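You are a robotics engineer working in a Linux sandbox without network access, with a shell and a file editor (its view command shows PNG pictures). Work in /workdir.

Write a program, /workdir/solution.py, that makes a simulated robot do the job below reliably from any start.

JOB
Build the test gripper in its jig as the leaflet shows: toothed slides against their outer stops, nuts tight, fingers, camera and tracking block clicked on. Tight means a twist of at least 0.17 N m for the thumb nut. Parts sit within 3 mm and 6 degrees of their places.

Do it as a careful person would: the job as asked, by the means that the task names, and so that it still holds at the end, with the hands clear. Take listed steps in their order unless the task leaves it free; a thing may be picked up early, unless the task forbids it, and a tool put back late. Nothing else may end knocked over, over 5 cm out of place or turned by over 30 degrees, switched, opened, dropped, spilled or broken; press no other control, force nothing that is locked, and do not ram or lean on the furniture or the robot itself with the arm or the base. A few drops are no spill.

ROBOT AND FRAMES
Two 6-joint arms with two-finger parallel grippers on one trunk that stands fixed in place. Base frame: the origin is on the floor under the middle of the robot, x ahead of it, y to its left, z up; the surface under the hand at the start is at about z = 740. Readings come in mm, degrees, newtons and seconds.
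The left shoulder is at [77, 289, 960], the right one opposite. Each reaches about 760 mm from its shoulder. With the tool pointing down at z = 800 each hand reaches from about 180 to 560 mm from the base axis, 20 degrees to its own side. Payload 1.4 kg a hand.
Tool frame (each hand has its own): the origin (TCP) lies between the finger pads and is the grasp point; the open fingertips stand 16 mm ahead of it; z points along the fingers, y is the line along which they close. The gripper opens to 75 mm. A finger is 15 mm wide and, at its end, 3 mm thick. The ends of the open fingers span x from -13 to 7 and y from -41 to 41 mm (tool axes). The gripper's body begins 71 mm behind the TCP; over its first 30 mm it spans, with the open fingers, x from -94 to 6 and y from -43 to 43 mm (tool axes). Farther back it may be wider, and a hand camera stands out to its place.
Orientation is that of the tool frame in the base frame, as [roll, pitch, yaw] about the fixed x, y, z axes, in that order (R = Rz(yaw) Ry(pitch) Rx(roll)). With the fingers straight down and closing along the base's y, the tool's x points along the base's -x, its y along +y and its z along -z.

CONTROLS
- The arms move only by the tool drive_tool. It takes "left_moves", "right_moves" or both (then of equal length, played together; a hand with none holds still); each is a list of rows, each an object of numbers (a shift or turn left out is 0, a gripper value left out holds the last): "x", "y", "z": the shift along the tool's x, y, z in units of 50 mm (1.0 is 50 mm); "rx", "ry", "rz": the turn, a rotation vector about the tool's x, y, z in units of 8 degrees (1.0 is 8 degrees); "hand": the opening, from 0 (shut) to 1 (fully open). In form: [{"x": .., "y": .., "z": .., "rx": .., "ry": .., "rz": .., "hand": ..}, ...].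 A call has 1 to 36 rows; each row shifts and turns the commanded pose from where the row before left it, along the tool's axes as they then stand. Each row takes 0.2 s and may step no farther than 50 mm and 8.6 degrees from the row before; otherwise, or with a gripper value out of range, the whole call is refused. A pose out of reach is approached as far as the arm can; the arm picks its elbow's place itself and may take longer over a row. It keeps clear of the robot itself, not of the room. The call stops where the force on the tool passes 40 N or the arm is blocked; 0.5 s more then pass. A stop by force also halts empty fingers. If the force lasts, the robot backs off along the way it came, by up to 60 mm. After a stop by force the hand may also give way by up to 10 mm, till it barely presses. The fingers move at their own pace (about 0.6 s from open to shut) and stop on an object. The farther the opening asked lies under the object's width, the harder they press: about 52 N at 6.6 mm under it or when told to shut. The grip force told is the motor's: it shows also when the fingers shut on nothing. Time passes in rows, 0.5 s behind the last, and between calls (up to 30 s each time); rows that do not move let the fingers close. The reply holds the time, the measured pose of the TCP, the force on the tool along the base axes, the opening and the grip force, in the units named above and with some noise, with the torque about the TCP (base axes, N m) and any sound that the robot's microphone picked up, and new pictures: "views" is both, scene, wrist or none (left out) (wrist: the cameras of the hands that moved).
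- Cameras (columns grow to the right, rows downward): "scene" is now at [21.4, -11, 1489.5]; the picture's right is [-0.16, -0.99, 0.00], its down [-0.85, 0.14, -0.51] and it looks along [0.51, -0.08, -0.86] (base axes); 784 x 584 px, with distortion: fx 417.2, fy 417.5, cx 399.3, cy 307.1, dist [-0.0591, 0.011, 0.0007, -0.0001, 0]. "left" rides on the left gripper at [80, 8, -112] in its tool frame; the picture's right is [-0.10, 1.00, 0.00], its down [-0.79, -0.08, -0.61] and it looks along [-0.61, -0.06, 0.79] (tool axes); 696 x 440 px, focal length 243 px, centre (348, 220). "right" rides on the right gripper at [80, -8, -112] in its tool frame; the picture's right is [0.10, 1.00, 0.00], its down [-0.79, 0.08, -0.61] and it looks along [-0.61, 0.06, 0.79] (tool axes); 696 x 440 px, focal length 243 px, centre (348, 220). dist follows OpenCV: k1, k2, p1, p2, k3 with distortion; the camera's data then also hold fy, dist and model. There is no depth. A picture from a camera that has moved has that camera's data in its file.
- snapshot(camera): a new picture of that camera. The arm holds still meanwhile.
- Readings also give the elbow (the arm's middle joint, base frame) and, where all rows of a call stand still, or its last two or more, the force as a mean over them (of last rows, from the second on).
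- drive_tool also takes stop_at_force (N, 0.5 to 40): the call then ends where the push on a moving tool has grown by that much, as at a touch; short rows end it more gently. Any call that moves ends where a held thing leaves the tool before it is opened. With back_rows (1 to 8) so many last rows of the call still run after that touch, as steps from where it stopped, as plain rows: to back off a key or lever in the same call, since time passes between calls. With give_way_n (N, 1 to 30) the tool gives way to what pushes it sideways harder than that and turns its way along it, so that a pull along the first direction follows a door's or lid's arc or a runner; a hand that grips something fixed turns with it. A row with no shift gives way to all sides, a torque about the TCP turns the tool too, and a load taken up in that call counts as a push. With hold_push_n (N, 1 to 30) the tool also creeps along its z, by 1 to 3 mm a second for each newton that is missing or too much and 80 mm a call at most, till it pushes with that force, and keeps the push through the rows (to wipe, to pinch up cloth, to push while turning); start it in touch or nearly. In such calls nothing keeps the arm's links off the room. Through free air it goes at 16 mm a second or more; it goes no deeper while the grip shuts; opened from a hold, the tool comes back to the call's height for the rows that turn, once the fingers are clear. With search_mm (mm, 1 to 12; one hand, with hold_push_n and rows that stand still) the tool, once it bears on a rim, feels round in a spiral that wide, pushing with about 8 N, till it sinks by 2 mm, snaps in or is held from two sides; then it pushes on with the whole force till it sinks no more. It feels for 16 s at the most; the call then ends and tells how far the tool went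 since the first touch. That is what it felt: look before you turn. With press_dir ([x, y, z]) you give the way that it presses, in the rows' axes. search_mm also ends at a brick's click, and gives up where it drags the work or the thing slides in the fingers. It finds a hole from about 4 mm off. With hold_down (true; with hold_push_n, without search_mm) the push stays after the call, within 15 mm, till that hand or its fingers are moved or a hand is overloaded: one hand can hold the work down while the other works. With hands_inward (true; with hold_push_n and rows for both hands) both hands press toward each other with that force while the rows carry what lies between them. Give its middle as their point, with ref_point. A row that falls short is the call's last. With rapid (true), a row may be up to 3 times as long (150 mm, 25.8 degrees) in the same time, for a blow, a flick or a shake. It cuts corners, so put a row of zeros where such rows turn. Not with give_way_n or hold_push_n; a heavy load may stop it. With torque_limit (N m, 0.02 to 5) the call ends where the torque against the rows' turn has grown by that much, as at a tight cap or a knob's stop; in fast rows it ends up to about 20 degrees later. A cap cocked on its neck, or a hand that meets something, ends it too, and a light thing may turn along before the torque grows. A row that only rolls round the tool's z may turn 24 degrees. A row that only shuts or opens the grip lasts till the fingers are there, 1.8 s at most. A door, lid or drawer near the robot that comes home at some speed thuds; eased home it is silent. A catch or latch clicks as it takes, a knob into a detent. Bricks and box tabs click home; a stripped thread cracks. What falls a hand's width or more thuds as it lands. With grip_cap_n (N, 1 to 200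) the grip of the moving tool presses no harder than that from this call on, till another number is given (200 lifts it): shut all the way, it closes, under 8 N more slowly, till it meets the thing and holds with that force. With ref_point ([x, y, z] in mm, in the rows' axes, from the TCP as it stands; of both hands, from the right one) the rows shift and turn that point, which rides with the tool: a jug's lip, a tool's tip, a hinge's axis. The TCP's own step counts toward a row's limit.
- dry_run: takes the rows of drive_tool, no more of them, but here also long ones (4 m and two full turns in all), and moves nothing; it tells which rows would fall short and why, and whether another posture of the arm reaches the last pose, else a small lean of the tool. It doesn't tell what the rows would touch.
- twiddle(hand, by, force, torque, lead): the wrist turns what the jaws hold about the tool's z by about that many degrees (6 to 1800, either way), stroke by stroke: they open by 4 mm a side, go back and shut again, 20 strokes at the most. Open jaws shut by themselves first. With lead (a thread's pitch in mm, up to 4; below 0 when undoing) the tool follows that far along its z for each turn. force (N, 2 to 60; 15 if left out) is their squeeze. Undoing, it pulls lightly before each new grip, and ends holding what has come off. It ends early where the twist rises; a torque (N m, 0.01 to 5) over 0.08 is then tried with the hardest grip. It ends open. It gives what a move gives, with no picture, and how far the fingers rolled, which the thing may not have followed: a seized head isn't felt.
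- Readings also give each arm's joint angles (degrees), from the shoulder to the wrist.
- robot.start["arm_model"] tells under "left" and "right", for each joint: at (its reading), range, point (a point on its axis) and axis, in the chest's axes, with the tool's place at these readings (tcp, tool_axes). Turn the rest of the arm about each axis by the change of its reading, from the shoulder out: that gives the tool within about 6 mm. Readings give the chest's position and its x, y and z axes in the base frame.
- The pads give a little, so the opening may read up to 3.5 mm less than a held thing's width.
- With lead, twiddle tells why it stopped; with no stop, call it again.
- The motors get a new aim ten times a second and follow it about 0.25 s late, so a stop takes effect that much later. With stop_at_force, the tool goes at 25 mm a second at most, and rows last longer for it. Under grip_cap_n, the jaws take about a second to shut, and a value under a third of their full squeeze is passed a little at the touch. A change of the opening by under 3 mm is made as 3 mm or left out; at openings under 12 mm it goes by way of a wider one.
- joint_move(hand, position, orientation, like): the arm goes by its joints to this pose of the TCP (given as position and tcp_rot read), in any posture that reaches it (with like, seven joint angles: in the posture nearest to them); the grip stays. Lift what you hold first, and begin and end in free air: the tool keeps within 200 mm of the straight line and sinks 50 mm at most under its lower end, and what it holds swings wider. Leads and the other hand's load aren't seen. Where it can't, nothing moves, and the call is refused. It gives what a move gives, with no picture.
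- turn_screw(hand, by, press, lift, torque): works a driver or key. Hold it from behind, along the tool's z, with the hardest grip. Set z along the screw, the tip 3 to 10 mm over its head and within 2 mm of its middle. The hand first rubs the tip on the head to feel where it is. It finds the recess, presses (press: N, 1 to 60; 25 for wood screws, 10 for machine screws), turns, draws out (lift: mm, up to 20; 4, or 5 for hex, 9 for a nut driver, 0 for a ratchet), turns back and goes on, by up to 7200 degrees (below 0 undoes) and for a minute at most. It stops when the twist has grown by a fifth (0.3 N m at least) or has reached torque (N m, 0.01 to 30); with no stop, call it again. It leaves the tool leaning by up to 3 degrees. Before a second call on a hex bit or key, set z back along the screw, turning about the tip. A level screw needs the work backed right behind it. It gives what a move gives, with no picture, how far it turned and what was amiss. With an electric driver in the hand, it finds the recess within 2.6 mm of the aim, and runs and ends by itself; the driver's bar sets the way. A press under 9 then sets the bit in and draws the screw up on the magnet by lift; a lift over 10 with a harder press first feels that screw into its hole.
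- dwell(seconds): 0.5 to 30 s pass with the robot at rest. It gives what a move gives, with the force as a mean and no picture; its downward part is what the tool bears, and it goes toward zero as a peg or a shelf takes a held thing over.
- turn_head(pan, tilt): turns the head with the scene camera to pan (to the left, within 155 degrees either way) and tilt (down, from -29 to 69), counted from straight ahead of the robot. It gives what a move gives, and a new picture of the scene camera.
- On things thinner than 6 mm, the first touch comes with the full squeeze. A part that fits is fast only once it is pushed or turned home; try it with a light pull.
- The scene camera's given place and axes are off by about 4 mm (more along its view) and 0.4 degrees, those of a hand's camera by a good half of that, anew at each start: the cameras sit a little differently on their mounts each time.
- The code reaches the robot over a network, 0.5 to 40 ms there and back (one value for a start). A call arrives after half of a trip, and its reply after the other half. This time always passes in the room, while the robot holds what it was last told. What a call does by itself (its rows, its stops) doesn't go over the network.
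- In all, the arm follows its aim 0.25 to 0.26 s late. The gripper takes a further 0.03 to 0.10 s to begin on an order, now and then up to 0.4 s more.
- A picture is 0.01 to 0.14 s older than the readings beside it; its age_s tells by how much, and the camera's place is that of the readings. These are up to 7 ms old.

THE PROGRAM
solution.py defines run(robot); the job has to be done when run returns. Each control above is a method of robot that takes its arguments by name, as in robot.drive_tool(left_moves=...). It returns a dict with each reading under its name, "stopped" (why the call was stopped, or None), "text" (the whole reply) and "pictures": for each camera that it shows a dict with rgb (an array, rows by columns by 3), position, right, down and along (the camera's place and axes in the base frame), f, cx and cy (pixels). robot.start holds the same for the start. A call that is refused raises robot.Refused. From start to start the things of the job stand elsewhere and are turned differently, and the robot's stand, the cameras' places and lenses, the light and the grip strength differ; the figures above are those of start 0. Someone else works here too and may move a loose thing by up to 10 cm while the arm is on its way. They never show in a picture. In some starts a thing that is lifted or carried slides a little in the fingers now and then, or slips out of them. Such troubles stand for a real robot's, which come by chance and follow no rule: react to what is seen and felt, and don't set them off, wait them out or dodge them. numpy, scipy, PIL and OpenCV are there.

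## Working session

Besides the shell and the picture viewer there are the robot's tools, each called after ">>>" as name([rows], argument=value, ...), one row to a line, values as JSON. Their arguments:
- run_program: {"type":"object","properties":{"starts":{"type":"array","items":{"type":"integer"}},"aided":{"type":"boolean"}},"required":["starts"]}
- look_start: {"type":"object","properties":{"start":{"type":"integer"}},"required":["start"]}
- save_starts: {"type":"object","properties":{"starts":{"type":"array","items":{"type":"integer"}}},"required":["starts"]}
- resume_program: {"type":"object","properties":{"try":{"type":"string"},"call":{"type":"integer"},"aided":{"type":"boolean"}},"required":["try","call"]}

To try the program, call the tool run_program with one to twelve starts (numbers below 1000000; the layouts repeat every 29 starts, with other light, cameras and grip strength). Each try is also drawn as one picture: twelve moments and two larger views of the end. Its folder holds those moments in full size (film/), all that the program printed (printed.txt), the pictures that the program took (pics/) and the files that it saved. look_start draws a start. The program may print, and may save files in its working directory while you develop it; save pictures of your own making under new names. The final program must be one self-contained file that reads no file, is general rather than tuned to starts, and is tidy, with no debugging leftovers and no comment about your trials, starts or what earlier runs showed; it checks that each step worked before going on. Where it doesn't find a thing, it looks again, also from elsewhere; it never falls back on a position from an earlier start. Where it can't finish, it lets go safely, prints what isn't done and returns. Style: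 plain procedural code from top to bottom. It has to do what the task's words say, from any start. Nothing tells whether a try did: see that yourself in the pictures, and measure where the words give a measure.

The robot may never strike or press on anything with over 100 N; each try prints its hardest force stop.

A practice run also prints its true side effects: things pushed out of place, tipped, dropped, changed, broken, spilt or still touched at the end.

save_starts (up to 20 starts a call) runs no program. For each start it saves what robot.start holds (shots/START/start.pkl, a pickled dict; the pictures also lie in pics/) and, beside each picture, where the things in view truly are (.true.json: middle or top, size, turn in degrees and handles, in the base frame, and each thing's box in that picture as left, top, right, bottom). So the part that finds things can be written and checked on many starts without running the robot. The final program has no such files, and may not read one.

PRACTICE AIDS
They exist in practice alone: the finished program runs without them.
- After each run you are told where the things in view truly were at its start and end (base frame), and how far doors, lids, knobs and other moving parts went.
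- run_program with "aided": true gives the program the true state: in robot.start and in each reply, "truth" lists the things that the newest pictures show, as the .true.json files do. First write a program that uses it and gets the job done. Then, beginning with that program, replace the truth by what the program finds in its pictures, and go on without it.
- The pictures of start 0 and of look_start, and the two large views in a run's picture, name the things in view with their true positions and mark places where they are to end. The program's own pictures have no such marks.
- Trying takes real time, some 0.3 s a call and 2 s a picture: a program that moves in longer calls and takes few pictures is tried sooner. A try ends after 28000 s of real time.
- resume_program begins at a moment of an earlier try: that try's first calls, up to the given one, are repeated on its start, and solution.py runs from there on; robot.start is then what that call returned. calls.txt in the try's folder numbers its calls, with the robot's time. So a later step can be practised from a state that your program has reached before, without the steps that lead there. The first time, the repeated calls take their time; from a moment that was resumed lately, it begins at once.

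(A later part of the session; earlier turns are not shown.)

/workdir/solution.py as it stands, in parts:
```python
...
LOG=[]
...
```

```bash
cd /workdir
python3 - <<'E'
import pickle,numpy as np
for s in (0,1,5):
  d=pickle.load(open(f'/workdir/shots/{s}/start.pkl','rb'))
  for h in('left','right'):
    m=d['arm_model'][h]; P=np.array(m['point']);A=np.array(m['axis']);q=m['at']
    def cp(p1,a1,p2,a2):
        n=np.cross(a1,a2); t=np.linalg.lstsq(np.c_[a1,-a2],p2-p1,rcond=None)[0]; return p1+t[0]*a1,(p2-p1)@n/np.linalg.norm(n)
    W,dd=cp(P[6],A[6],P[5],A[5]); T=np.array(m['tool_axes']).T
    f=P[4]-P[3]
    print(h,np.linalg.norm((P[1]-P[0])[:2]),np.linalg.norm(P[3]-P[1]),np.linalg.norm(f),np.degrees(np.arccos(f[2]/np.linalg.norm(f)))-q[1]-q[3],np.linalg.norm(W-P[4]),dd,(T.T@(np.array(m['tcp'])-W)).round(2),(W-P[4])@A[4],(W-P[4])@A[5],d['chest position'])
E
python3 - <<'E'
import json,collections
c=collections.Counter()
for s in range(29):
    t=json.load(open(f'/workdir/shots/{s}/pics/000_scene.true.json'))['things']
    k=[x for x in t if 'card' in x['name']][0]['centre']
    c[(k[0]-70,k[1]+194)]+=1
print(c)
E
```

```text
left 19.9972498109115 264.0322896919996 252.18021333958777 -13.761568116247247 74.01899218115948 -0.058243018734651056 [ 4.3990e+01 -1.0000e-02  1.6636e+02] 0.053149230260664974 0.006792229242014129 [0.2, 0.1, 960.3]
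right 20.03521899056759 263.996761343771 252.3009908819226 -13.767687520589263 74.01005103708789 0.0013994515332867484 [4.3940e+01 5.0000e-02 1.6633e+02] -0.042551435095088186 0.09328250564525777 [0.2, 0.1, 960.3]
left 20.02598312193436 264.0075945877315 252.23944972981525 -13.770584954655064 74.04179063419252 -0.0421547709520546 [ 4.407e+01 -5.000e-02  1.663e+02] 0.04151397053310143 -0.006124276498914475 [-0.1, -0.0, 960.0]
right 20.02423531623617 263.9950378321532 252.31516006772165 -13.758432847643903 73.99166411270161 -0.0424230655666344 [ 4.4050e+01 -3.0000e-02  1.6632e+02] 0.018168878776637285 0.012678577883374639 [-0.1, -0.0, 960.0]
left 20.020239758804085 263.94493743961067 252.2311241698772 -13.774696066432199 74.0088081582636 -0.018665875480193033 [4.393e+01 5.000e-02 1.663e+02] -0.013392924276047413 0.03561355410839977 [-0.1, -0.2, 960.0]
right 20.047942537826675 264.01640100569506 252.17158840757617 -13.74230907355249 73.9826127812672 0.04161909190471615 [4.3970e+01 3.0000e-02 1.6627e+02] -0.043537570840357497 -0.03748563024660036 [-0.1, -0.2, 960.0]
Counter({(495.0, -20.0): 9, (495.0, 80.0): 5, (545.0, -70.0): 4, (495.0, -70.0): 3, (495.0, 30.0): 2, (545.0, 30.0): 1, (545.0, 80.0): 1, (495.0, -120.0): 1, (545.0, -20.0): 1, (595.0, -70.0): 1, (445.0, 130.0): 1})
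```

```bash
cd /workdir; cat > src/kin0.py <<'E'
import numpy as np, pickle, time, os, sys
from scipy.spatial.transform import Rotation as Rot
def rpy(a): return Rot.from_euler('xyz',a,degrees=True).as_matrix()
def Rx(d):
    c,s=np.cos(np.radians(d)),np.sin(np.radians(d)); return np.array([[1,0,0],[0,c,-s],[0,s,c]])
def Ry(d):
    c,s=np.cos(np.radians(d)),np.sin(np.radians(d)); return np.array([[c,0,s],[0,1,0],[-s,0,c]])
def Rz(d):
    c,s=np.cos(np.radians(d)),np.sin(np.radians(d)); return np.array([[c,-s,0],[s,c,0],[0,0,1]])
def mk(R,p):
    T=np.eye(4); T[:3,:3]=R; T[:3,3]=p; return T
DOWN=np.diag([-1.,1,-1])
SG={'right':1,'left':-1}
LO=np.array([-148,-88,2,-88,2,-118.]); HI=np.array([173,118,175,88,178,118.])
TCP=np.array([44,0,166.3])
def fk(h,q):
    s=SG[h]; A=Rz(s*q[0])
    p=np.array([60,-300*s,960.])+A@(np.array([20,0,0])+Ry(q[1])@[0,0,264]+Ry(q[1]+q[2])@[-60,0,245]+Ry(q[1]+q[2]+q[3])@[0,0,74])
    R=A@Ry(q[1]+q[2]+q[3])@Rx(s*(q[4]-90))@Rz(s*q[5])
    return mk(R,p+R@TCP)
def ik(h,T):
    s=SG[h]; R=T[:3,:3]
    W=T[:3,3]-R@TCP-[60,-300*s,960]
    az=np.degrees(np.arctan2(W[1],W[0])); M=Rz(-az)@R
    pitch=np.degrees(np.arctan2(M[0,2],M[2,2]))%360
    yaw=np.degrees(np.arcsin(np.clip(-M[1,2],-1,1)))
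    roll=np.degrees(np.arctan2(M[1,0],M[1,1]))
    r=np.hypot(W[0],W[1])-20-74*np.sin(np.radians(pitch)); z=W[2]-74*np.cos(np.radians(pitch))
    d=np.hypot(r,z); c=(d*d-264**2-252.24**2)/(2*264*252.24)
    if abs(c)>1: return None
    e=np.arccos(c)
    q1=np.degrees(np.arctan2(r,z)-np.arctan2(252.24*np.sin(e),264+252.24*c)); q2=np.degrees(e)+13.76
    return np.array([s*az,q1,q2,pitch-q1-q2,90+s*yaw,s*roll])
def margin(h,T):
    q=ik(h,T)
    if q is None: return -99
    return min((q-LO).min(),(HI-q).min(),q[2]-25)
def q6(r,h): return np.delete(np.array(r[h+'_joint angles']),2)
def pose(r,h): return mk(rpy(r[h+'_tcp_rot']),r[h+'_position'])
E
python3 - <<'E'
import sys; sys.path.insert(0,'/workdir/src')
from kin0 import *
np.set_printoptions(suppress=True,precision=2,linewidth=150)
for s in(0,1,5):
  d=pickle.load(open(f'/workdir/shots/{s}/start.pkl','rb'))
  for h in SG: print(ik(h,pose(d,h))-q6(d,h))
print(fk('left',[28.1,69.2,38.1,83.7,124.1,65.8])[:3,3],np.array([317.6+172.9,99.3+38.5,822-10.1]))
print(fk('right',[35.0,30.5,81.2,61.8,114.0,74.2])[:3,3],np.array([510.2-90.2,48-131.1,845+65]))
# min pitch to reach the jig
for J in[(495,-20),(495,80),(545,-70),(545,80),(495,-120),(595,-70),(445,130)]:
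  for h in SG:
    out=[]
    for yaw in(-90,-45,0,45,90):
      ok=[p for p in range(-60,91,5) if all(margin(h,mk(Rz(yaw)@Ry(-p)@DOWN,[J[0],J[1],z]))>4 for z in(785,830,875))]
      out.append(f'{yaw}:{(ok[0],ok[-1]) if ok else None}')
    print(J,h,*out)
E
```

```text
[ 0.01  0.01 -0.07  0.05  0.04  0.01]
[ 0.05  0.01 -0.09  0.   -0.02 -0.04]
[-0.01 -0.04  0.09 -0.12  0.01 -0.01]
[-0.07 -0.01  0.03 -0.05 -0.05 -0.06]
[-0.04 -0.07  0.05  0.01  0.04  0.06]
[-0.04  0.01 -0.07  0.07 -0.03  0.05]
[490.65 138.07 811.71] [490.5 137.8 811.9]
[420.19 -83.15 909.69] [420.  -83.1 910. ]
(495, -20) right -90:(-50, -20) -45:(25, 65) 0:(15, 85) 45:(15, 80) 90:(20, 90)
(495, -20) left -90:(25, 90) -45:(20, 80) 0:(25, 85) 45:None 90:None
(495, 80) right -90:None -45:None 0:(35, 90) 45:(30, 85) 90:(40, 90)
(495, 80) left -90:(5, 90) -45:(10, 80) 0:(10, 80) 45:(0, 80) 90:(-60, 5)
(545, -70) right -90:(-60, -10) -45:(35, 80) 0:(20, 85) 45:(20, 85) 90:(30, 90)
(545, -70) left -90:(55, 90) -45:(35, 90) 0:(45, 90) 45:None 90:None
(545, 80) right -90:None -45:None 0:(45, 90) 45:(40, 90) 90:(55, 90)
(545, 80) left -90:(30, 90) -45:(20, 85) 0:(20, 85) 45:(30, 80) 90:(-60, -10)
(495, -120) right -90:(-60, 15) -45:(-5, 80) 0:(5, 75) 45:(5, 75) 90:(-5, 80)
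(495, -120) left -90:(45, 90) -45:(35, 90) 0:(45, 90) 45:None 90:None
(595, -70) right -90:(-60, -55) -45:(70, 85) 0:(30, 90) 45:(30, 90) 90:(65, 90)
(595, -70) left -90:(70, 90) -45:(45, 90) 0:(55, 90) 45:None 90:None
(445, 130) right -90:None -45:None 0:(35, 90) 45:(30, 85) 90:(35, 90)
(445, 130) left -90:(-20, 80) -45:(-5, 70) 0:(-5, 75) 45:(-20, 80) 90:(-60, 10)
```

```bash
cd /workdir; cat > src/x1.py <<'E'
S={}; LOG=[]
def inv(T):
    o=np.eye(4); o[:3,:3]=T[:3,:3].T; o[:3,3]=-T[:3,:3].T@T[:3,3]; return o
def rv(R): return Rot.from_matrix(R[:3,:3]).as_rotvec(degrees=True)
def init(robot):
    S['robot']=robot; S['r']=robot.start
    for h in SG: S[h]=pose(robot.start,h)
def row(A,B):
    D=inv(A)@B; w=rv(D)/8; d=D[:3,3]/50
    return dict(x=float(d[0]),y=float(d[1]),z=float(d[2]),rx=float(w[0]),ry=float(w[1]),rz=float(w[2]))
def line(A,B,step=35,ang=7):
    w=rv(inv(A)@B); n=max(1,int(np.ceil(max(np.linalg.norm(B[:3,3]-A[:3,3])/step,np.linalg.norm(w)/ang))))
    return [mk(A[:3,:3]@Rot.from_rotvec(w*i/n,degrees=True).as_matrix(),A[:3,3]+(B[:3,3]-A[:3,3])*i/n) for i in range(1,n+1)]
def jline(h,A,B):
    qa,qb=ik(h,A),ik(h,B)
    for n in range(1,200):
        P=[fk(h,qa+(qb-qa)*i/n) for i in range(n+1)]
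        if all(np.linalg.norm(a[:3,3]-b[:3,3])<40 and np.linalg.norm(rv(inv(a)@b))<7.5 for a,b in zip(P,P[1:])): return P[1:]
def move(h,T,hand=None,step=35,joint=False,verbose=True,**kw):
    A=S[h]; P=line(A,T,step)
    if joint or min(margin(h,p) for p in P)<1: P=jline(h,A,T)
    rows=[row(a,b) for a,b in zip([A]+P,P)]
    if hand is not None: rows[0]['hand']=hand
    for i in range(0,len(rows),36):
        r=S['robot'].drive_tool(**{h+'_moves':rows[i:i+36]},**kw)
    S[h]=T; S['r']=r; M=pose(r,h)
    if verbose: print(h,'t',r['time'],'cmd',T[:3,3].round(1),'err',(M[:3,3]-T[:3,3]).round(1),rv(M[:3,:3]@T[:3,:3].T).round(1),'F',r[h+'_ft_force'],'dq',(ik(h,M)-ik(h,T)).round(2),r['stopped'])
    return r
def snap(c,**info):
    r=S['robot'].snapshot(camera=c); e=dict(cam=c,pic=r['pictures'][c],read={k:v for k,v in S['r'].items() if k not in('pictures','truth')},truth=r.get('truth'),cmd={h:S[h] for h in SG},**info); LOG.append(e); return e
def dump(): pickle.dump(LOG,open('log.pkl','wb'))
CAMP={'left':np.array([80.,8,-112]),'right':np.array([80.,-8,-112])}
HULL=np.array([[x,y,16] for x in(-13,7) for y in(-41,41)]+[[x,y,z] for x in(-94,6) for y in(-50,50) for z in(-71,-100)]+[[x,y,z] for x in(60,108) for y in(-30,30) for z in(-95,-150)]+[[-44,0,-200]],float)
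def view(h,t,az,el,dist,zmin,obst=()):
    """tool pose whose camera sees t along azimuth az, from elevation el"""
    d=Rz(az)@Ry(el)@[1,0,0]; best=None
    for ax in(8,0,-8,18):
      for ay in(0,-15,15,-30,30):
        l=Ry(-ax)@Rx(ay)@[0,0,1]
        R0=Rot.align_vectors([d],[l])[0].as_matrix()
        for roll in range(0,360,15):
            R=Rot.from_rotvec(d*roll,degrees=True).as_matrix()@R0
            T=mk(R,np.array(t)-d*dist-R@CAMP[h]); m=margin(h,T)
            if m<5: continue
            H=HULL@R.T+T[:3,3]
            if H[:,2].min()<zmin or H[:,0].max()>700+0.39*(H[H[:,0].argmax(),2]-740): continue
            if any(((np.hypot(H[:,0]-o[0],H[:,1]-o[1])<o[2])&(H[:,2]<o[3])).any() for o in obst): continue
            c=abs(ax-5)*.5+abs(ay)*.3-min(m,20)+np.abs(ik(h,T)-ik(h,S[h])).max()*.05
            if best is None or c<best[0]: best=(c,T)
    return None if best is None else best[1]
def hop(h,T,up=50):
    A=S[h]; 
    for B in(A,T):
        U=B.copy(); U[2,3]+=up
        if margin(h,U)>1: move(h,U,verbose=False)
    return move(h,T)
def home(h): move(h,mk(DOWN,[280,-430*SG[h],980]))
E
cat > src/e2.py <<'E'
def run(robot):
    init(robot)
    home('left'); snap('scene')
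    J=np.array([495,30,770.])
    obst=[(495,30,130,825),(547,480,80,825),(469,337,60,805),(565,-164,60,795)]
    print(robot.dry_run(right_moves=[{'x':.1}]))
    for h,s in(('right',-1),('left',1)):
        move(h,mk(Ry(-20)@DOWN,[400,s*150,950]))
        for az in(-110,-80,-50,-20,0,30,60,100):
            for el,dist in((80,170),(50,160),(25,160)):
                T=view(h,J,az*-s,el,dist,785,obst)
                if T is None: print('no',az,el); continue
                hop(h,T); snap(h,tg='jig',az=az*-s,el=el)
        hop(h,mk(Ry(-20)@DOWN,[400,s*150,900]))
        if h=='right':
            tg=dict(card=(565,-164,762),slide1=(308,-115,753),slide2=(389,-154,753),tip1=(327,-257,749),tip2=(436,-248,749),finger1=(656,-189,748),nut1=(297,-32,748),finger2=(603,-277,751),camera=(495,-158,752),rack=(565,-220,748))
        else:
            tg=dict(servo=(469,337,766),deck=(630,305,752),pinion=(438,280,749),cover=(636,80,748),nut2=(325,151,748),block=(439,457,752))
        for n,t in tg.items():
            a0=np.degrees(np.arctan2(t[1]-s*300,t[0]-60))
            for az,el,dist in((-70,50,130),(0,25,130),(0,55,130),(0,80,150),(70,50,130)):
              for dd in(0,20,40):
                T=view(h,t,a0+az,el,dist+dd,772,obst)
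                if T is not None: break
              if T is None: print('no',n,az,el); continue
              hop(h,T); snap(h,tg=n,az=a0+az,el=el)
        hop(h,mk(Ry(-20)@DOWN,[400,s*250,900]))
        home(h)
    # the right hand, seen by the left one
    move('left',mk(Rz(-90)@Ry(-75)@DOWN,[380,40,1000]))
    for yaw,hand in((0,1),(0,0),(90,0),(90,1),(-70,1)):
        move('right',mk(Rz(yaw)@DOWN,[380,-130,860]),hand=hand); move('right',S['right'],hand=hand); snap('left',tg='hand'); snap('right',tg='own')
    dump()
E
cat src/kin0.py src/x1.py src/e2.py > solution.py
```

```text
(no output)
```

>>> run_program(starts=[1], aided=true)

```text
start 1: the program ran to its end; ended at 576 s after 508 calls; force stops 0; side effects: none; picture: runs/006_start1/film.png
truly, at the start (base frame, mm): servo motor middle [469.0, 337.0, 766.0], turned 31.0 degrees; driver card middle [565.0, -164.0, 762.0], turned -90.0 degrees; guide deck middle [630.0, 305.0, 752.0], turned -179.0 degrees; brass pinion middle [438.0, 280.0, 749.0], turned -162.0 degrees; toothed slide middle [308.0, -115.0, 753.0], turned 87.0 degrees; toothed slide middle [389.0, -154.0, 753.0], turned -72.0 degrees; slotted cover middle [636.0, 80.0, 748.0], turned 60.0 degrees; rubber fingertip middle [327.0, -257.0, 749.0], turned 153.0 degrees; rubber fingertip middle [436.0, -248.0, 749.0], turned 61.0 degrees; thumb nut middle [325.0, 151.0, 748.0], turned 24.0 degrees; gripper finger middle [656.0, -189.0, 748.0], turned -105.0 degrees; thumb nut middle [297.0, -32.0, 748.0], turned 36.0 degrees; gripper finger middle [603.0, -277.0, 751.0], turned 89.0 degrees; wrist camera middle [495.0, -158.0, 752.0], turned 62.0 degrees; tracking block middle [439.0, 457.0, 752.0], turned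 -127.0 degrees; gripper housing middle [495.0, 30.0, 779.0], turned -90.0 degrees
truly, at the end (base frame, mm): servo motor middle [469.0, 337.0, 766.0], turned 31.0 degrees; driver card middle [565.0, -164.0, 762.0], turned -90.0 degrees; guide deck middle [630.0, 305.0, 752.0], turned -179.0 degrees; brass pinion middle [438.0, 280.0, 749.0], turned -162.0 degrees; toothed slide middle [308.0, -115.0, 753.0], turned 87.0 degrees; toothed slide middle [389.0, -154.0, 753.0], turned -72.0 degrees; slotted cover middle [636.0, 80.0, 748.0], turned 60.0 degrees; rubber fingertip middle [327.0, -257.0, 749.0], turned 153.0 degrees; rubber fingertip middle [436.0, -248.0, 749.0], turned 61.0 degrees; thumb nut middle [325.0, 151.0, 748.0], turned 24.0 degrees; gripper finger middle [656.0, -189.0, 748.0], turned -105.0 degrees; thumb nut middle [297.0, -32.0, 748.0], turned 36.0 degrees; wrist camera middle [495.0, -158.0, 752.0], turned 62.0 degrees; tracking block middle [439.0, 457.0, 752.0], turned -127.0 degrees; gripper housing middle [495.0, 30.0, 779.0], turned -90.0 degrees
 529.5 cmd [427.2 396.3 806.4] err [ 1.8 -0.9  4.2] [ 0.3 -0.  -0. ] F [0.0, -0.8, 1.2] dq [ 0.4  -0.6  -0.4   0.64  0.37  0.35] None
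left t 534.9 cmd [451.9 459.3 851. ] err [1.1 0.4 4.4] [ 0.3 -0.2 -0.3] F [0.3, 0.6, 0.2] dq [-0.1  -0.91 -0.14  0.72 -0.35 -0.3 ] None
left t 539.3 cmd [462.  520.7 813.1] err [ 1.1 -0.2  4.5] [ 0.6 -0.1 -0.1] F [-0.7, -0.5, 0.4] dq [ 0.24 -0.8  -0.01  0.43  0.39 -0.16] None
left t 543.7 cmd [376.4 531.5 797.8] err [1.3 0.1 4.7] [ 0.5 -0.3 -0.3] F [0.0, -0.5, 0.6] dq [ 0.2  -0.76 -0.01  0.23  0.2  -0.1 ] None
left t 547.3 cmd [420.5 505.  816.4] err [1.6 1.1 4.4] [ 0.3 -0.2  0.2] F [-0.2, 0.2, 0.5] dq [ 0.03 -0.25 -0.69  0.84  0.27  0.24] None
left t 552.9 cmd [400. 250. 900.] err [-0.2  1.6  2.8] [ 0.8 -0.1  0.3] F [-0.3, -0.2, 0.6] dq [ 0.14 -0.26 -0.35  0.64  0.85  0.13] None
left t 554.8 cmd [280. 430. 980.] err [ 0.2 -2.   2.2] [ 0.4 -0.2  0. ] F [-0.8, -1.6, -1.9] dq [ 0.52 -0.48 -0.02  0.14  0.27  0.52] None
left t 558.7 cmd [ 380.   40. 1000.] err [0.5 0.7 1. ] [ 0.4 -0.2  0.4] F [0.7, 0.7, 0.4] dq [ 0.03 -0.31 -0.18  0.62  0.59 -0.22] None
right t 561.2 cmd [ 380. -130.  860.] err [-4.1  0.9  0.6] [0.5 0.2 0.1] F [-2.4, -1.3, -1.2] dq [ 0.15 -0.75  1.1  -0.37 -0.54  0.05] None
right t 562.0 cmd [ 380. -130.  860.] err [-3.7  1.   0.7] [0.6 0.1 0.1] F [-1.8, -0.2, 0.4] dq [ 0.12 -0.8   1.13 -0.49 -0.59  0.02] None
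right t 563.1 cmd [ 380. -130.  860.] err [-2.4  0.5 -0.6] [0.3 0.  0.1] F [-0.7, -0.3, 0.0] dq [ 0.11 -0.48  0.9  -0.56 -0.27  0.01] None
right t 563.8 cmd [ 380. -130.  860.] err [-2.3  0.6 -0.6] [0.3 0.  0.1] F [-0.9, -0.6, -0.7] dq [ 0.11 -0.45  0.86 -0.54 -0.27  0.01] None
right t 567.0 cmd [ 380. -130.  860.] err [-2.1 -0.6 -2.6] [-0.3  0.2 -0.3] F [2.2, 0.6, -0.6] dq [ 0.14  0.13  0.5  -0.29  0.14  0.44] None
right t 567.7 cmd [ 380. -130.  860.] err [-2.2 -0.7 -2.7] [-0.3  0.2 -0.3] F [1.2, 1.0, 0.3] dq [ 0.14  0.1   0.55 -0.32  0.14  0.44] None
right t 568.9 cmd [ 380. -130.  860.] err [-2.  -0.4 -2.7] [-0.3  0.2  0.1] F [0.6, 0.2, 0.0] dq [ 0.18  0.12  0.53 -0.32  0.14  0.08] None
right t 569.6 cmd [ 380. -130.  860.] err [-2.  -0.4 -2.7] [-0.3  0.2  0.1] F [1.9, 0.6, -0.4] dq [ 0.18  0.12  0.53 -0.32  0.14  0.08] None
right t 574.8 cmd [ 380. -130.  860.] err [-2.4  0.7 -2.3] [-0.3  0.4  0.5] F [1.1, 1.0, -0.8] dq [ 0.29  0.29  0.12  0.09  0.09 -0.21] None
right t 575.5 cmd [ 380. -130.  860.] err [-2.   0.4 -1.8] [-0.2  0.2  0.5] F [1.0, -0.1, 0.6] dq [ 0.22  0.14  0.23 -0.06  0.1  -0.28] None
```

```bash
cd /workdir; head -3 runs/006_start1/printed.txt | cut -c1-900; cat > w/tools.py <<'E'
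import sys; sys.path.insert(0,'/workdir/src')
from kin0 import *
import cv2
np.set_printoptions(suppress=True,precision=2,linewidth=170)
def camT(p): return mk(np.c_[p['right'],p['down'],p['along']],p['position'])
def proj(p,X):
    T=camT(p); c=(np.atleast_2d(X)-T[:3,3])@T[:3,:3]
    return c[:,:2]/c[:,2:]*p['f']+[p['cx'],p['cy']]
def virt(p,t,half=45,px=400,gain=1.5):
    """virtual upright camera aimed at t"""
    T=camT(p); d=np.array(t,float)-T[:3,3]; D=np.linalg.norm(d); d/=D
    r=np.cross(d,[0,0,1.]); r/=np.linalg.norm(r); dn=np.cross(d,r)
    w,hh=(px,px) if np.isscalar(px) else px
    f=w/2*D/half; Kv=np.array([[f,0,w/2],[0,f,hh/2],[0,0,1]]); K=np.array([[p['f'],0,p['cx']],[0,p['f'],p['cy']],[0,0,1]])
    H=K@T[:3,:3].T@np.c_[r,dn,d]@np.linalg.inv(Kv)
    im=cv2.warpPerspective(p['rgb'],H,(w,hh),flags=cv2.INTER_CUBIC|cv2.WARP_INVERSE_MAP)
    return (255*np.clip(im/255*gain,0,1)**.8).astype('uint8')
def grid(ims,n,name,labels=None):
    ims=[i.copy() for i in ims]
    if labels is not None:
        for i,l in zip(ims,labels): cv2.putText(i,str(l),(4,16),0,.55,(255,0,255),2)
    while len(ims)%n: ims.append(ims[0]*0)
    cv2.imwrite('/workdir/w/'+name+'.png',np.vstack([np.hstack(ims[i:i+n]) for i in range(0,len(ims),n)])[:,:,::-1])
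E
cd w; python3 - <<'E'
from tools import *
L=pickle.load(open('../runs/006_start1/log.pkl','rb'))
import collections
print(collections.Counter(e.get('tg') for e in L))
J=[(i,e) for i,e in enumerate(L) if e.get('tg')=='jig']
print([(i,e['cam'][0],e['az'],e['el']) for i,e in J])
J=J[::3][:9]
grid([virt(e['pic'],(495,30,770),110,(560,400)) for i,e in J],3,'a',[(i,e['az'],e['el']) for i,e in J])
E
```

```text
left t 1.8 cmd [280. 430. 980.] err [-0.7  0.8 -1.1] [0.4 0.4 0.2] F [-0.2, -0.1, -0.3] dq [ 0.08  0.13  0.18 -0.13  0.53  0.27] None
{'stopped': None, 'text': 'every row is in reach', 'every row is in reach': '', 'truth': [{'name': 'servo motor', 'centre': [469.0, 337.0, 766.0], 'size': [40.0, 22.0, 53.0], 'yaw': 31.0, 'tilt': 0, 'foot_top_z': [740.0, 793.0]}, {'name': 'driver card', 'centre': [565.0, -164.0, 762.0], 'size': [8.0, 40.0, 35.0], 'yaw': -90.0, 'tilt': 3, 'foot_top_z': [745.0, 780.0]}, {'name': 'guide deck', 'centre': [630.0, 305.0, 752.0], 'size': [100.0, 96.0, 25.0], 'yaw': -179.0, 'tilt': 0, 'foot_top_z': [740.0, 765.0]}, {'name': 'brass pinion', 'centre': [438.0, 280.0, 749.0], 'size': [28.0, 28.0, 19.0], 'yaw': -162.0, 'tilt': 0, 'foot_top_z': [740.0, 759.0]}, {'name': 'toothed slide', 'centre': [308.0, -115.0, 753.0], 'size': [58.0, 28.0, 26.0], 'yaw': 87.0, 'tilt': 0, 'foot_top_z': [740.0, 766.0]}, {'name': 'toothed slide', 'centre': [389.0, -154.0, 753.0], 'size': [58.0, 28.0, 26.0], 'yaw': -72.0,
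right t 4.1 cmd [ 400. -150.  950.] err [-1.9 -1.2  0.1] [0.2 0.6 0.3] F [-2.0, -1.2, -1.0] dq [-0.26 -0.08  0.01  0.49 -0.56 -0.37] None
Counter({'jig': 41, 'card': 5, 'slide1': 5, 'slide2': 5, 'tip1': 5, 'tip2': 5, 'finger1': 5, 'nut1': 5, 'finger2': 5, 'camera': 5, 'rack': 5, 'servo': 5, 'pinion': 5, 'nut2': 5, 'block': 5, 'hand': 5, 'own': 5, 'deck': 4, 'cover': 4, None: 1})
[(1, 'r', -110, 80), (2, 'r', -80, 80), (3, 'r', -50, 80), (4, 'r', -50, 50), (5, 'r', -50, 25), (6, 'r', -20, 80), (7, 'r', -20, 50), (8, 'r', -20, 25), (9, 'r', 0, 80), (10, 'r', 0, 50), (11, 'r', 0, 25), (12, 'r', 30, 80), (13, 'r', 30, 50), (14, 'r', 30, 25), (15, 'r', 60, 80), (16, 'r', 60, 50), (17, 'r', 60, 25), (18, 'r', 100, 80), (19, 'r', 100, 50), (20, 'r', 100, 25), (71, 'l', 110, 80), (72, 'l', 80, 80), (73, 'l', 80, 50), (74, 'l', 50, 80), (75, 'l', 50, 50), (76, 'l', 50, 25), (77, 'l', 20, 80), (78, 'l', 20, 50), (79, 'l', 20, 25), (80, 'l', 0, 80), (81, 'l', 0, 50), (82, 'l', 0, 25), (83, 'l', -30, 80), (84, 'l', -30, 50), (85, 'l', -30, 25), (86, 'l', -60, 80), (87, 'l', -60, 50), (88, 'l', -60, 25), (89, 'l', -100, 80), (90, 'l', -100, 50), (91, 'l', -100, 25)]
```

View /workdir/w/a.png

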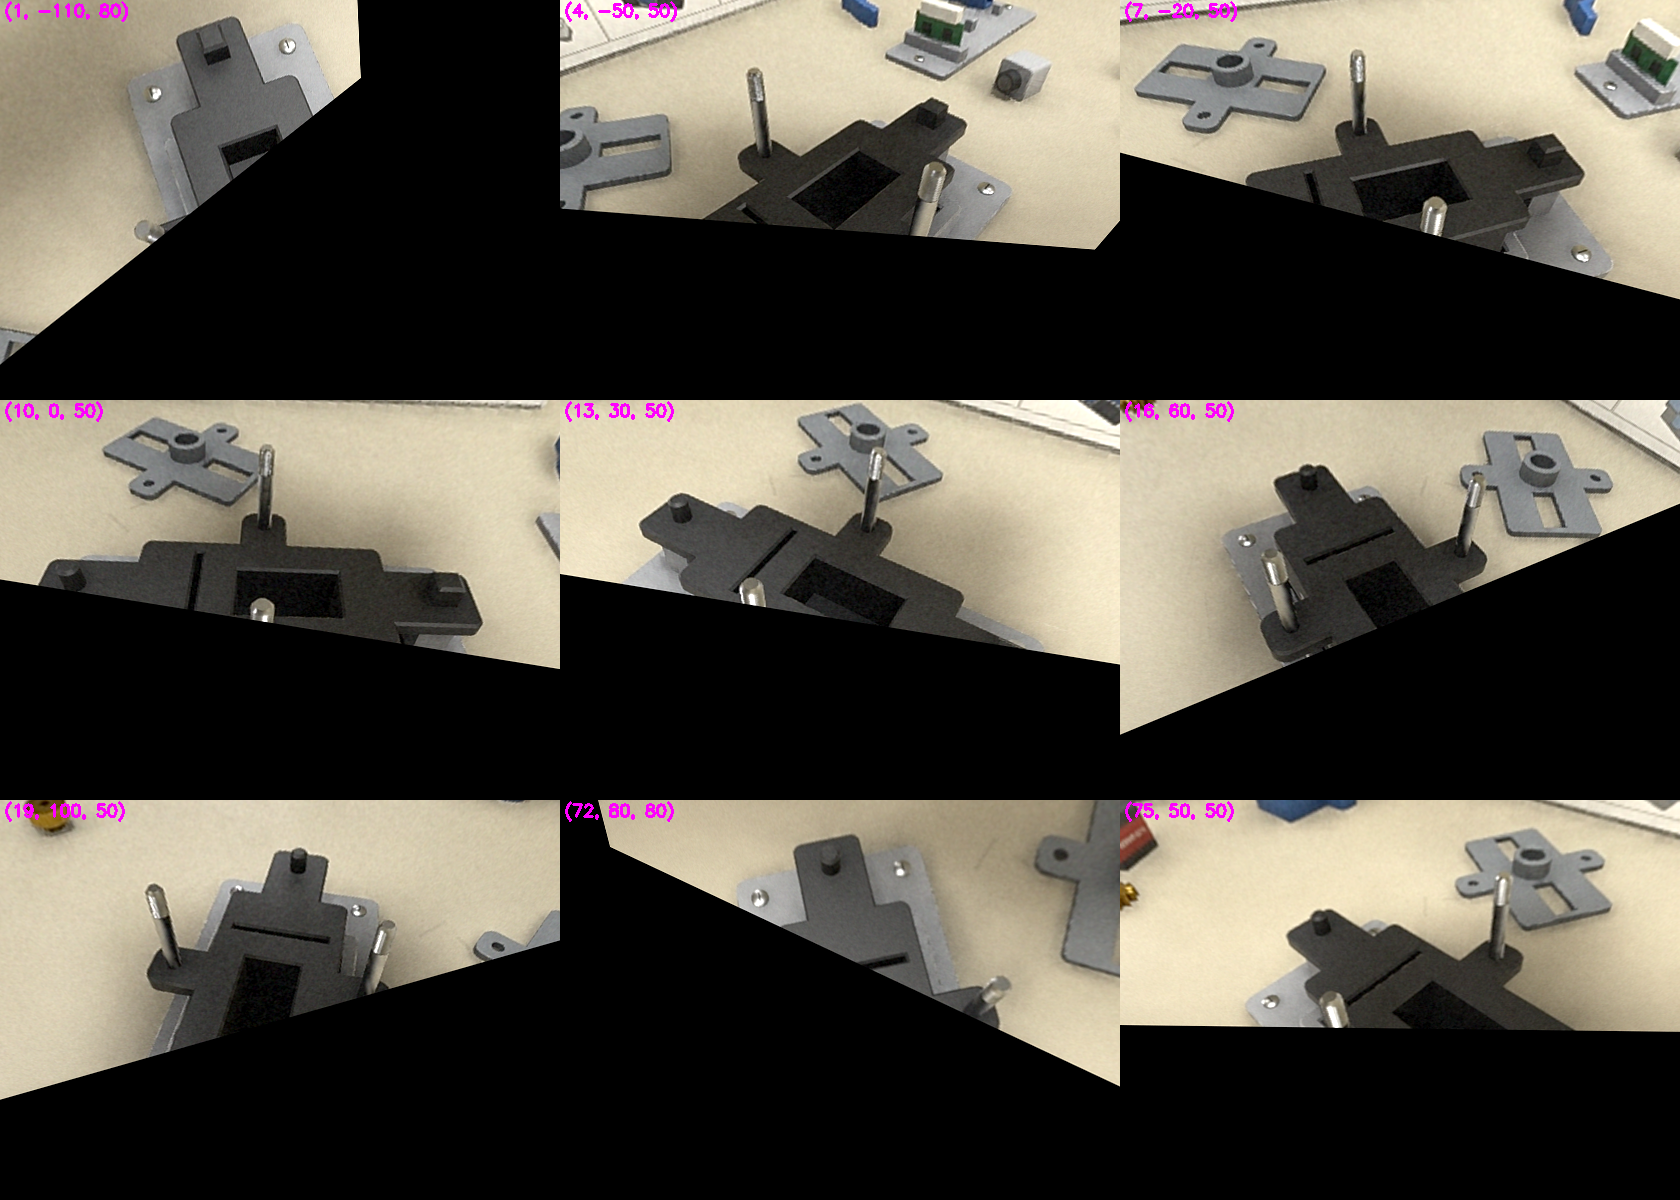

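```bash
cd /workdir/w; python3 - <<'E'
from tools import *
L=pickle.load(open('../runs/006_start1/log.pkl','rb'))
H=[e for e in L if e.get('tg')=='hand']; O=[e for e in L if e.get('tg')=='own']
grid([virt(e['pic'],(390,-130,935),125,(420,480),2.2) for e in H[:4]],4,'a')
grid([O[0]['pic']['rgb'],O[1]['pic']['rgb']],2,'b')
a=cv2.imread('a.png');b=cv2.imread('b.png');b=np.pad(b,((0,0),(0,a.shape[1]-b.shape[1]),(0,0)));cv2.imwrite('a.png',np.vstack([a,b]))
E
```

```text
(no output)
```

View /workdir/w/a.png

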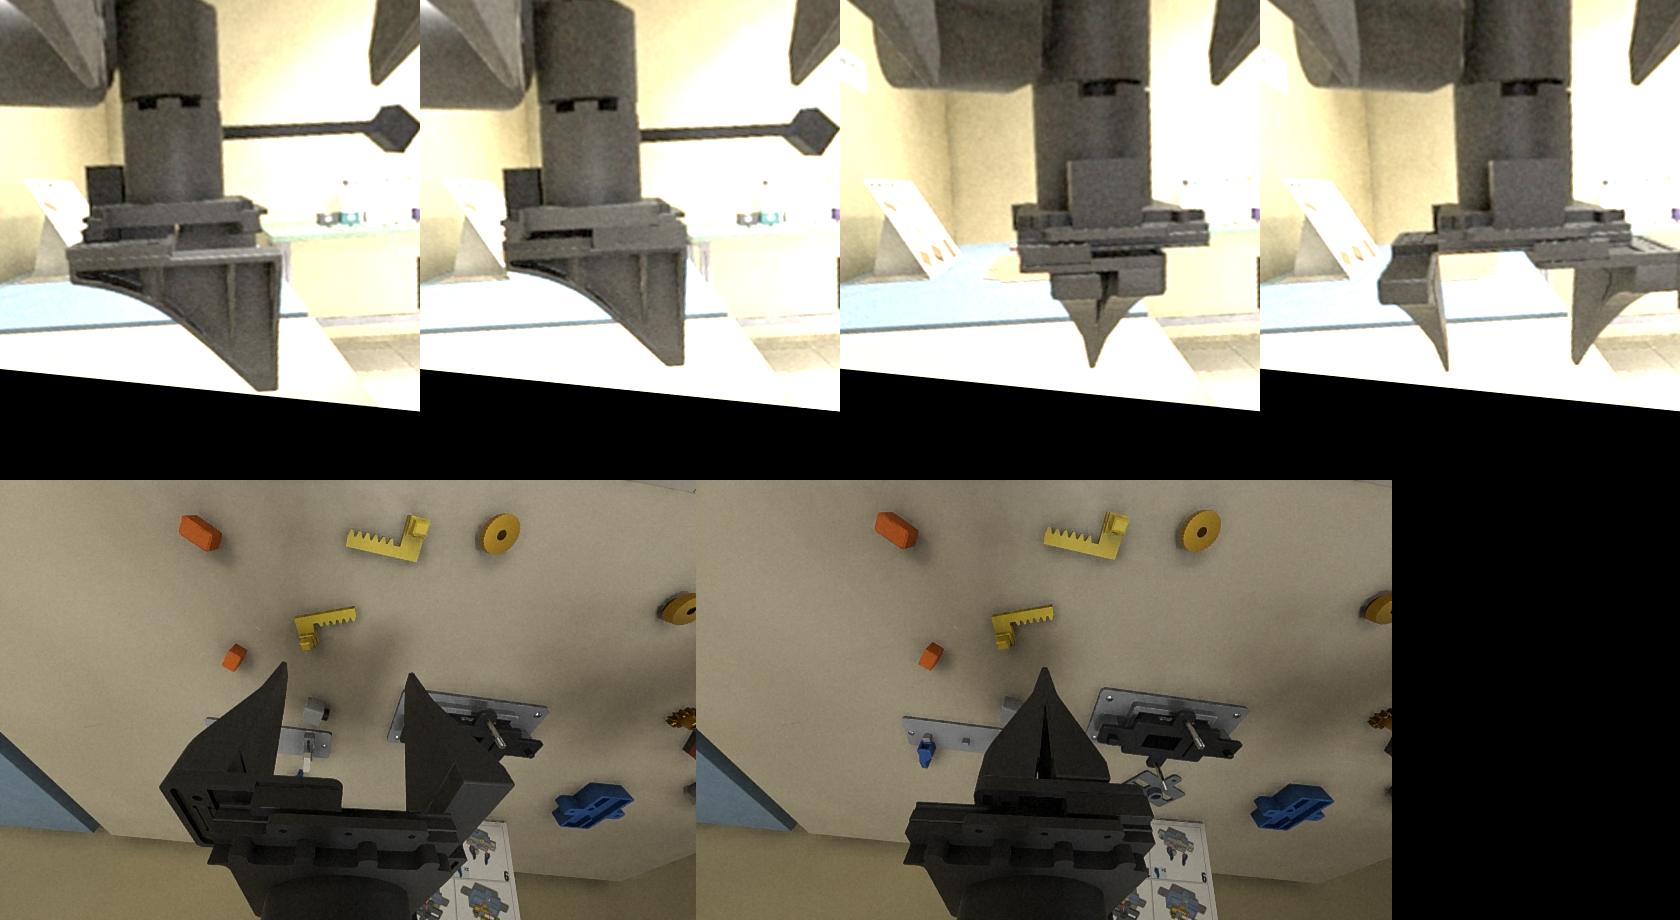

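```bash
cd /workdir; cat > src/e2.py <<'E'
def run(robot):
    init(robot)
    home('left'); snap('scene')
    J=np.array([495,30,770.])
    obst=[(495,30,130,825),(547,480,80,825),(469,337,60,805),(565,-164,60,795)]
    for h,s in(('right',-1),('left',1)):
        move(h,mk(Ry(-20)@DOWN,[400,s*150,950]))
        for az in(-80,-45,0,45,90):
            for el,dist in((85,190),(55,180),(25,180)):
                T=view(h,J,az*-s,el,dist,785,obst)
                if T is None: print('no',az,el); continue
                hop(h,T); snap(h,tg='jig',az=az*-s,el=el)
        hop(h,mk(Ry(-20)@DOWN,[400,s*150,900]))
        if h=='right':
            tg=dict(card=(565,-164,762),slide1=(308,-115,753),slide2=(389,-154,753),tip2=(436,-248,749),finger1=(656,-189,748),nut1=(297,-32,748),finger2=(603,-277,751),camera=(495,-158,752),rack=(565,-230,748))
        else:
            tg=dict(servo=(469,337,766),deck=(630,305,752),pinion=(438,280,749),cover=(636,80,748),block=(439,457,752))
        for n,t in tg.items():
            a0=np.degrees(np.arctan2(t[1]-s*300,t[0]-60))
            for az,el,dist in((-90,45,110),(-45,30,110),(0,15,110),(0,45,110),(0,70,130),(45,30,110),(90,45,110)):
              for dd in(0,15,30,45,60):
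                T=view(h,t,a0+az,el,dist+dd,760,obst+[(x[0],x[1],35,775) for x in tg.values()])
                if T is not None: break
              if T is None: print('no',n,az,el); continue
              hop(h,T); snap(h,tg=n,az=a0+az,el=el)
        hop(h,mk(Ry(-20)@DOWN,[400,s*250,900]))
        home(h)
    dump()
E
sed -i 's/for ax in(8,0,-8,18):/for ax in(20,14,27):/; s/abs(ax-5)/abs(ax-18)/' src/x1.py
cat src/kin0.py src/x1.py src/e2.py > solution.py
```

```text
(no output)
```

>>> run_program(starts=[1])

```text
start 1: the program ran to its end; ended at 515 s after 447 calls; force stops 0; side effects: none; picture: runs/007_start1/film.png
truly, at the start (base frame, mm): servo motor middle [469.0, 337.0, 766.0], turned 31.0 degrees; driver card middle [565.0, -164.0, 762.0], turned -90.0 degrees; guide deck middle [630.0, 305.0, 752.0], turned -179.0 degrees; brass pinion middle [438.0, 280.0, 749.0], turned -162.0 degrees; toothed slide middle [308.0, -115.0, 753.0], turned 87.0 degrees; toothed slide middle [389.0, -154.0, 753.0], turned -72.0 degrees; slotted cover middle [636.0, 80.0, 748.0], turned 60.0 degrees; rubber fingertip middle [327.0, -257.0, 749.0], turned 153.0 degrees; rubber fingertip middle [436.0, -248.0, 749.0], turned 61.0 degrees; thumb nut middle [325.0, 151.0, 748.0], turned 24.0 degrees; gripper finger middle [656.0, -189.0, 748.0], turned -105.0 degrees; thumb nut middle [297.0, -32.0, 748.0], turned 36.0 degrees; gripper finger middle [603.0, -277.0, 751.0], turned 89.0 degrees; wrist camera middle [495.0, -158.0, 752.0], turned 62.0 degrees; tracking block middle [439.0, 457.0, 752.0], turned -127.0 degrees; gripper housing middle [495.0, 30.0, 779.0], turned -90.0 degrees
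truly, at the end (base frame, mm): servo motor middle [469.0, 337.0, 766.0], turned 31.0 degrees; driver card middle [565.0, -164.0, 762.0], turned -90.0 degrees; guide deck middle [630.0, 305.0, 752.0], turned -179.0 degrees; brass pinion middle [438.0, 280.0, 749.0], turned -162.0 degrees; toothed slide middle [308.0, -115.0, 753.0], turned 87.0 degrees; toothed slide middle [389.0, -154.0, 753.0], turned -72.0 degrees; slotted cover middle [636.0, 80.0, 748.0], turned 60.0 degrees; rubber fingertip middle [327.0, -257.0, 749.0], turned 153.0 degrees; rubber fingertip middle [436.0, -248.0, 749.0], turned 61.0 degrees; thumb nut middle [325.0, 151.0, 748.0], turned 24.0 degrees; gripper finger middle [656.0, -189.0, 748.0], turned -105.0 degrees; thumb nut middle [297.0, -32.0, 748.0], turned 36.0 degrees; gripper finger middle [603.0, -277.0, 751.0], turned 89.0 degrees; wrist camera middle [495.0, -158.0, 752.0], turned 62.0 degrees; tracking block middle [439.0, 457.0, 752.0], turned -127.0 degrees; tennis ball middle [547.0, 480.0, 777.0], turned -121.0 degrees
805.5] err [ 1.2 -1.   2.3] [ 0.4 -0.4 -0.3] F [-0.8, 0.0, 1.2] dq [ 0.25 -0.34 -0.21  0.31  0.2  -0.34] None
left t 444.1 cmd [476.5 238.6 788.7] err [ 1.9 -0.5  3.6] [-0.3 -0.4 -0.1] F [3.5, -0.4, 0.3] dq [-0.02 -0.3  -0.35  0.27 -0.25 -0.13] None
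left t 448.1 cmd [500.8 247.7 790.7] err [1.6 0.3 2.1] [-0.1 -0.  -0.2] F [-0.3, 0.2, 1.3] dq [-0.18 -0.23 -0.43  0.64 -0.35 -0.15] None
left t 451.7 cmd [523.  238.8 780.4] err [ 0.8 -0.2  3.1] [-0.2 -0.  -0.3] F [-1.2, 0.8, 0.6] dq [-0.07 -0.23 -0.36  0.45 -0.27 -0.3 ] None
left t 458.3 cmd [671.8  52.2 812.3] err [0.3 0.1 3.7] [ 0.  -0.1  0. ] F [-1.3, 1.0, 0.8] dq [ 0.   -0.32 -0.15  0.37  0.07  0.01] None
left t 462.3 cmd [659.9  75.2 801. ] err [ 0.9 -3.2  5.9] [-0.2 -0.5 -0.6] F [5.5, -1.7, -0.3] dq [ 0.17 -0.3  -0.5   0.37 -0.36 -0.26] None
no cover 0 15
left t 468.0 cmd [662.1 112.6 808. ] err [-0.8 -1.1  2.6] [ 0.1 -0.1 -0.5] F [-2.8, -0.6, 0.9] dq [ 0.06 -0.32 -0.09  0.52 -0.26 -0.38] None
left t 471.2 cmd [693.4 127.1 818. ] err [-0.3 -0.2  4.6] [-0.2  0.1 -0.5] F [-3.0, 0.7, 1.2] dq [-0.1  -0.41 -0.34  0.9  -0.54 -0.25] None
no cover 45 30
left t 475.2 cmd [681.3  69.2 837.7] err [-0.5 -1.2  3.2] [-0.4 -0.2 -0.3] F [5.9, -3.5, -1.3] dq [ 0.02 -0.65  0.68 -0.38 -0.39 -0.03] None
left t 481.8 cmd [436.  416.8 783.7] err [ 0.6 -0.5  2.1] [-0.3 -0.1  0.1] F [0.0, 0.7, 0.6] dq [-0.   -0.2  -0.18  0.33 -0.27  0.14] None
left t 486.2 cmd [453.9 401.8 810.8] err [0.1 0.5 1.5] [ 0.2  0.1 -0.4] F [-2.0, -2.6, 1.1] dq [ 0.05  0.15 -0.81  1.21  0.31 -0.65] None
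left t 490.8 cmd [416.3 442.6 797.8] err [1.2 1.5 2.3] [ 0.1 -0.  -0.2] F [-0.6, -0.4, 1.9] dq [-0.23 -0.42 -0.38  0.75 -0.3  -0.27] None
left t 495.7 cmd [462.  510.4 819.3] err [-0.8 -1.6  0.1] [ 0.2  0.3 -0.3] F [-0.7, -0.4, 1.6] dq [ 0.06 -0.42  0.28  0.56 -0.09 -0.57] None
left t 499.1 cmd [462.8 523.6 805.7] err [-0.9  0.2  1.8] [ 0.1  0.1 -0.3] F [-0.4, 0.7, 0.3] dq [-0.17 -0.48 -0.07  0.85 -0.28 -0.49] None
left t 503.1 cmd [472.9 485.9 826.9] err [-1.7 -0.4 -0.7] [-0.3  0.3  0. ] F [-0.7, 0.0, 0.7] dq [-0.1  -0.31  0.26  0.49 -0.12  0.1 ] None
left t 507.6 cmd [427.5 493.6 786. ] err [0.3 0.4 2.7] [ 0.2  0.2 -0.6] F [-0.7, 0.0, 1.4] dq [ 0.07 -0.35 -0.04  0.13  0.27 -0.62] None
left t 513.3 cmd [400. 250. 900.] err [0.7 1.8 2.2] [-0.1 -0.1  0.2] F [1.2, -0.5, 1.0] dq [-0.36 -0.16 -0.32  0.36 -0.14 -0.16] None
left t 515.2 cmd [280. 430. 980.] err [ 1.3 -0.4  0.9] [-0.1 -0.   0.2] F [0.0, -1.1, 0.1] dq [ 0.1   0.27 -0.5   0.27 -0.09  0.3 ] None
```

```bash
cd /workdir/w; cat >> tools.py <<'E'
TG=dict(jig=(495,30,770),card=(565,-164,762),slide1=(308,-115,753),slide2=(389,-154,753),tip1=(327,-257,749),tip2=(436,-248,749),finger1=(656,-189,748),nut1=(297,-32,748),finger2=(603,-277,751),camera=(495,-158,752),rack=(565,-230,748),servo=(469,337,766),deck=(630,305,752),pinion=(438,280,749),cover=(636,80,748),block=(439,457,752))
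E
python3 - <<'E'
from tools import *
L=pickle.load(open('../runs/007_start1/log.pkl','rb'))
J=[(i,e) for i,e in enumerate(L) if e.get('tg')=='jig']
print([(i,e['cam'][0],e['az'],e['el']) for i,e in J])
J=[J[k] for k in (4,5,6,8,10,12,-2,-4,-7)]
grid([virt(e['pic'],(495,30,770),110,(560,400),2) for i,e in J],3,'a',[(i,e['az'],e['el']) for i,e in J])
def show(names,half,name,n=5,px=330):
    J=[]
    for t in names:
        K=[(i,e) for i,e in enumerate(L) if e.get('tg')==t]
        J+=[K[int(round(k))] for k in np.linspace(0,len(K)-1,n)]
    grid([virt(e['pic'],TG[e['tg']],half[e['tg']],px,1.7) for i,e in J],n,name,[(i,int(e['az']),e['el']) for i,e in J])
show(['servo','card','pinion','slide1'],dict(servo=45,card=45,pinion=28,slide1=42),'b')
E
```

```text
[(1, 'r', -80, 55), (2, 'r', -45, 55), (3, 'r', -45, 25), (4, 'r', 0, 55), (5, 'r', 0, 25), (6, 'r', 45, 55), (7, 'r', 45, 25), (8, 'r', 90, 25), (68, 'l', 80, 55), (69, 'l', 45, 55), (70, 'l', 45, 25), (71, 'l', 0, 55), (72, 'l', 0, 25), (73, 'l', -45, 55), (74, 'l', -45, 25), (75, 'l', -90, 25)]
```

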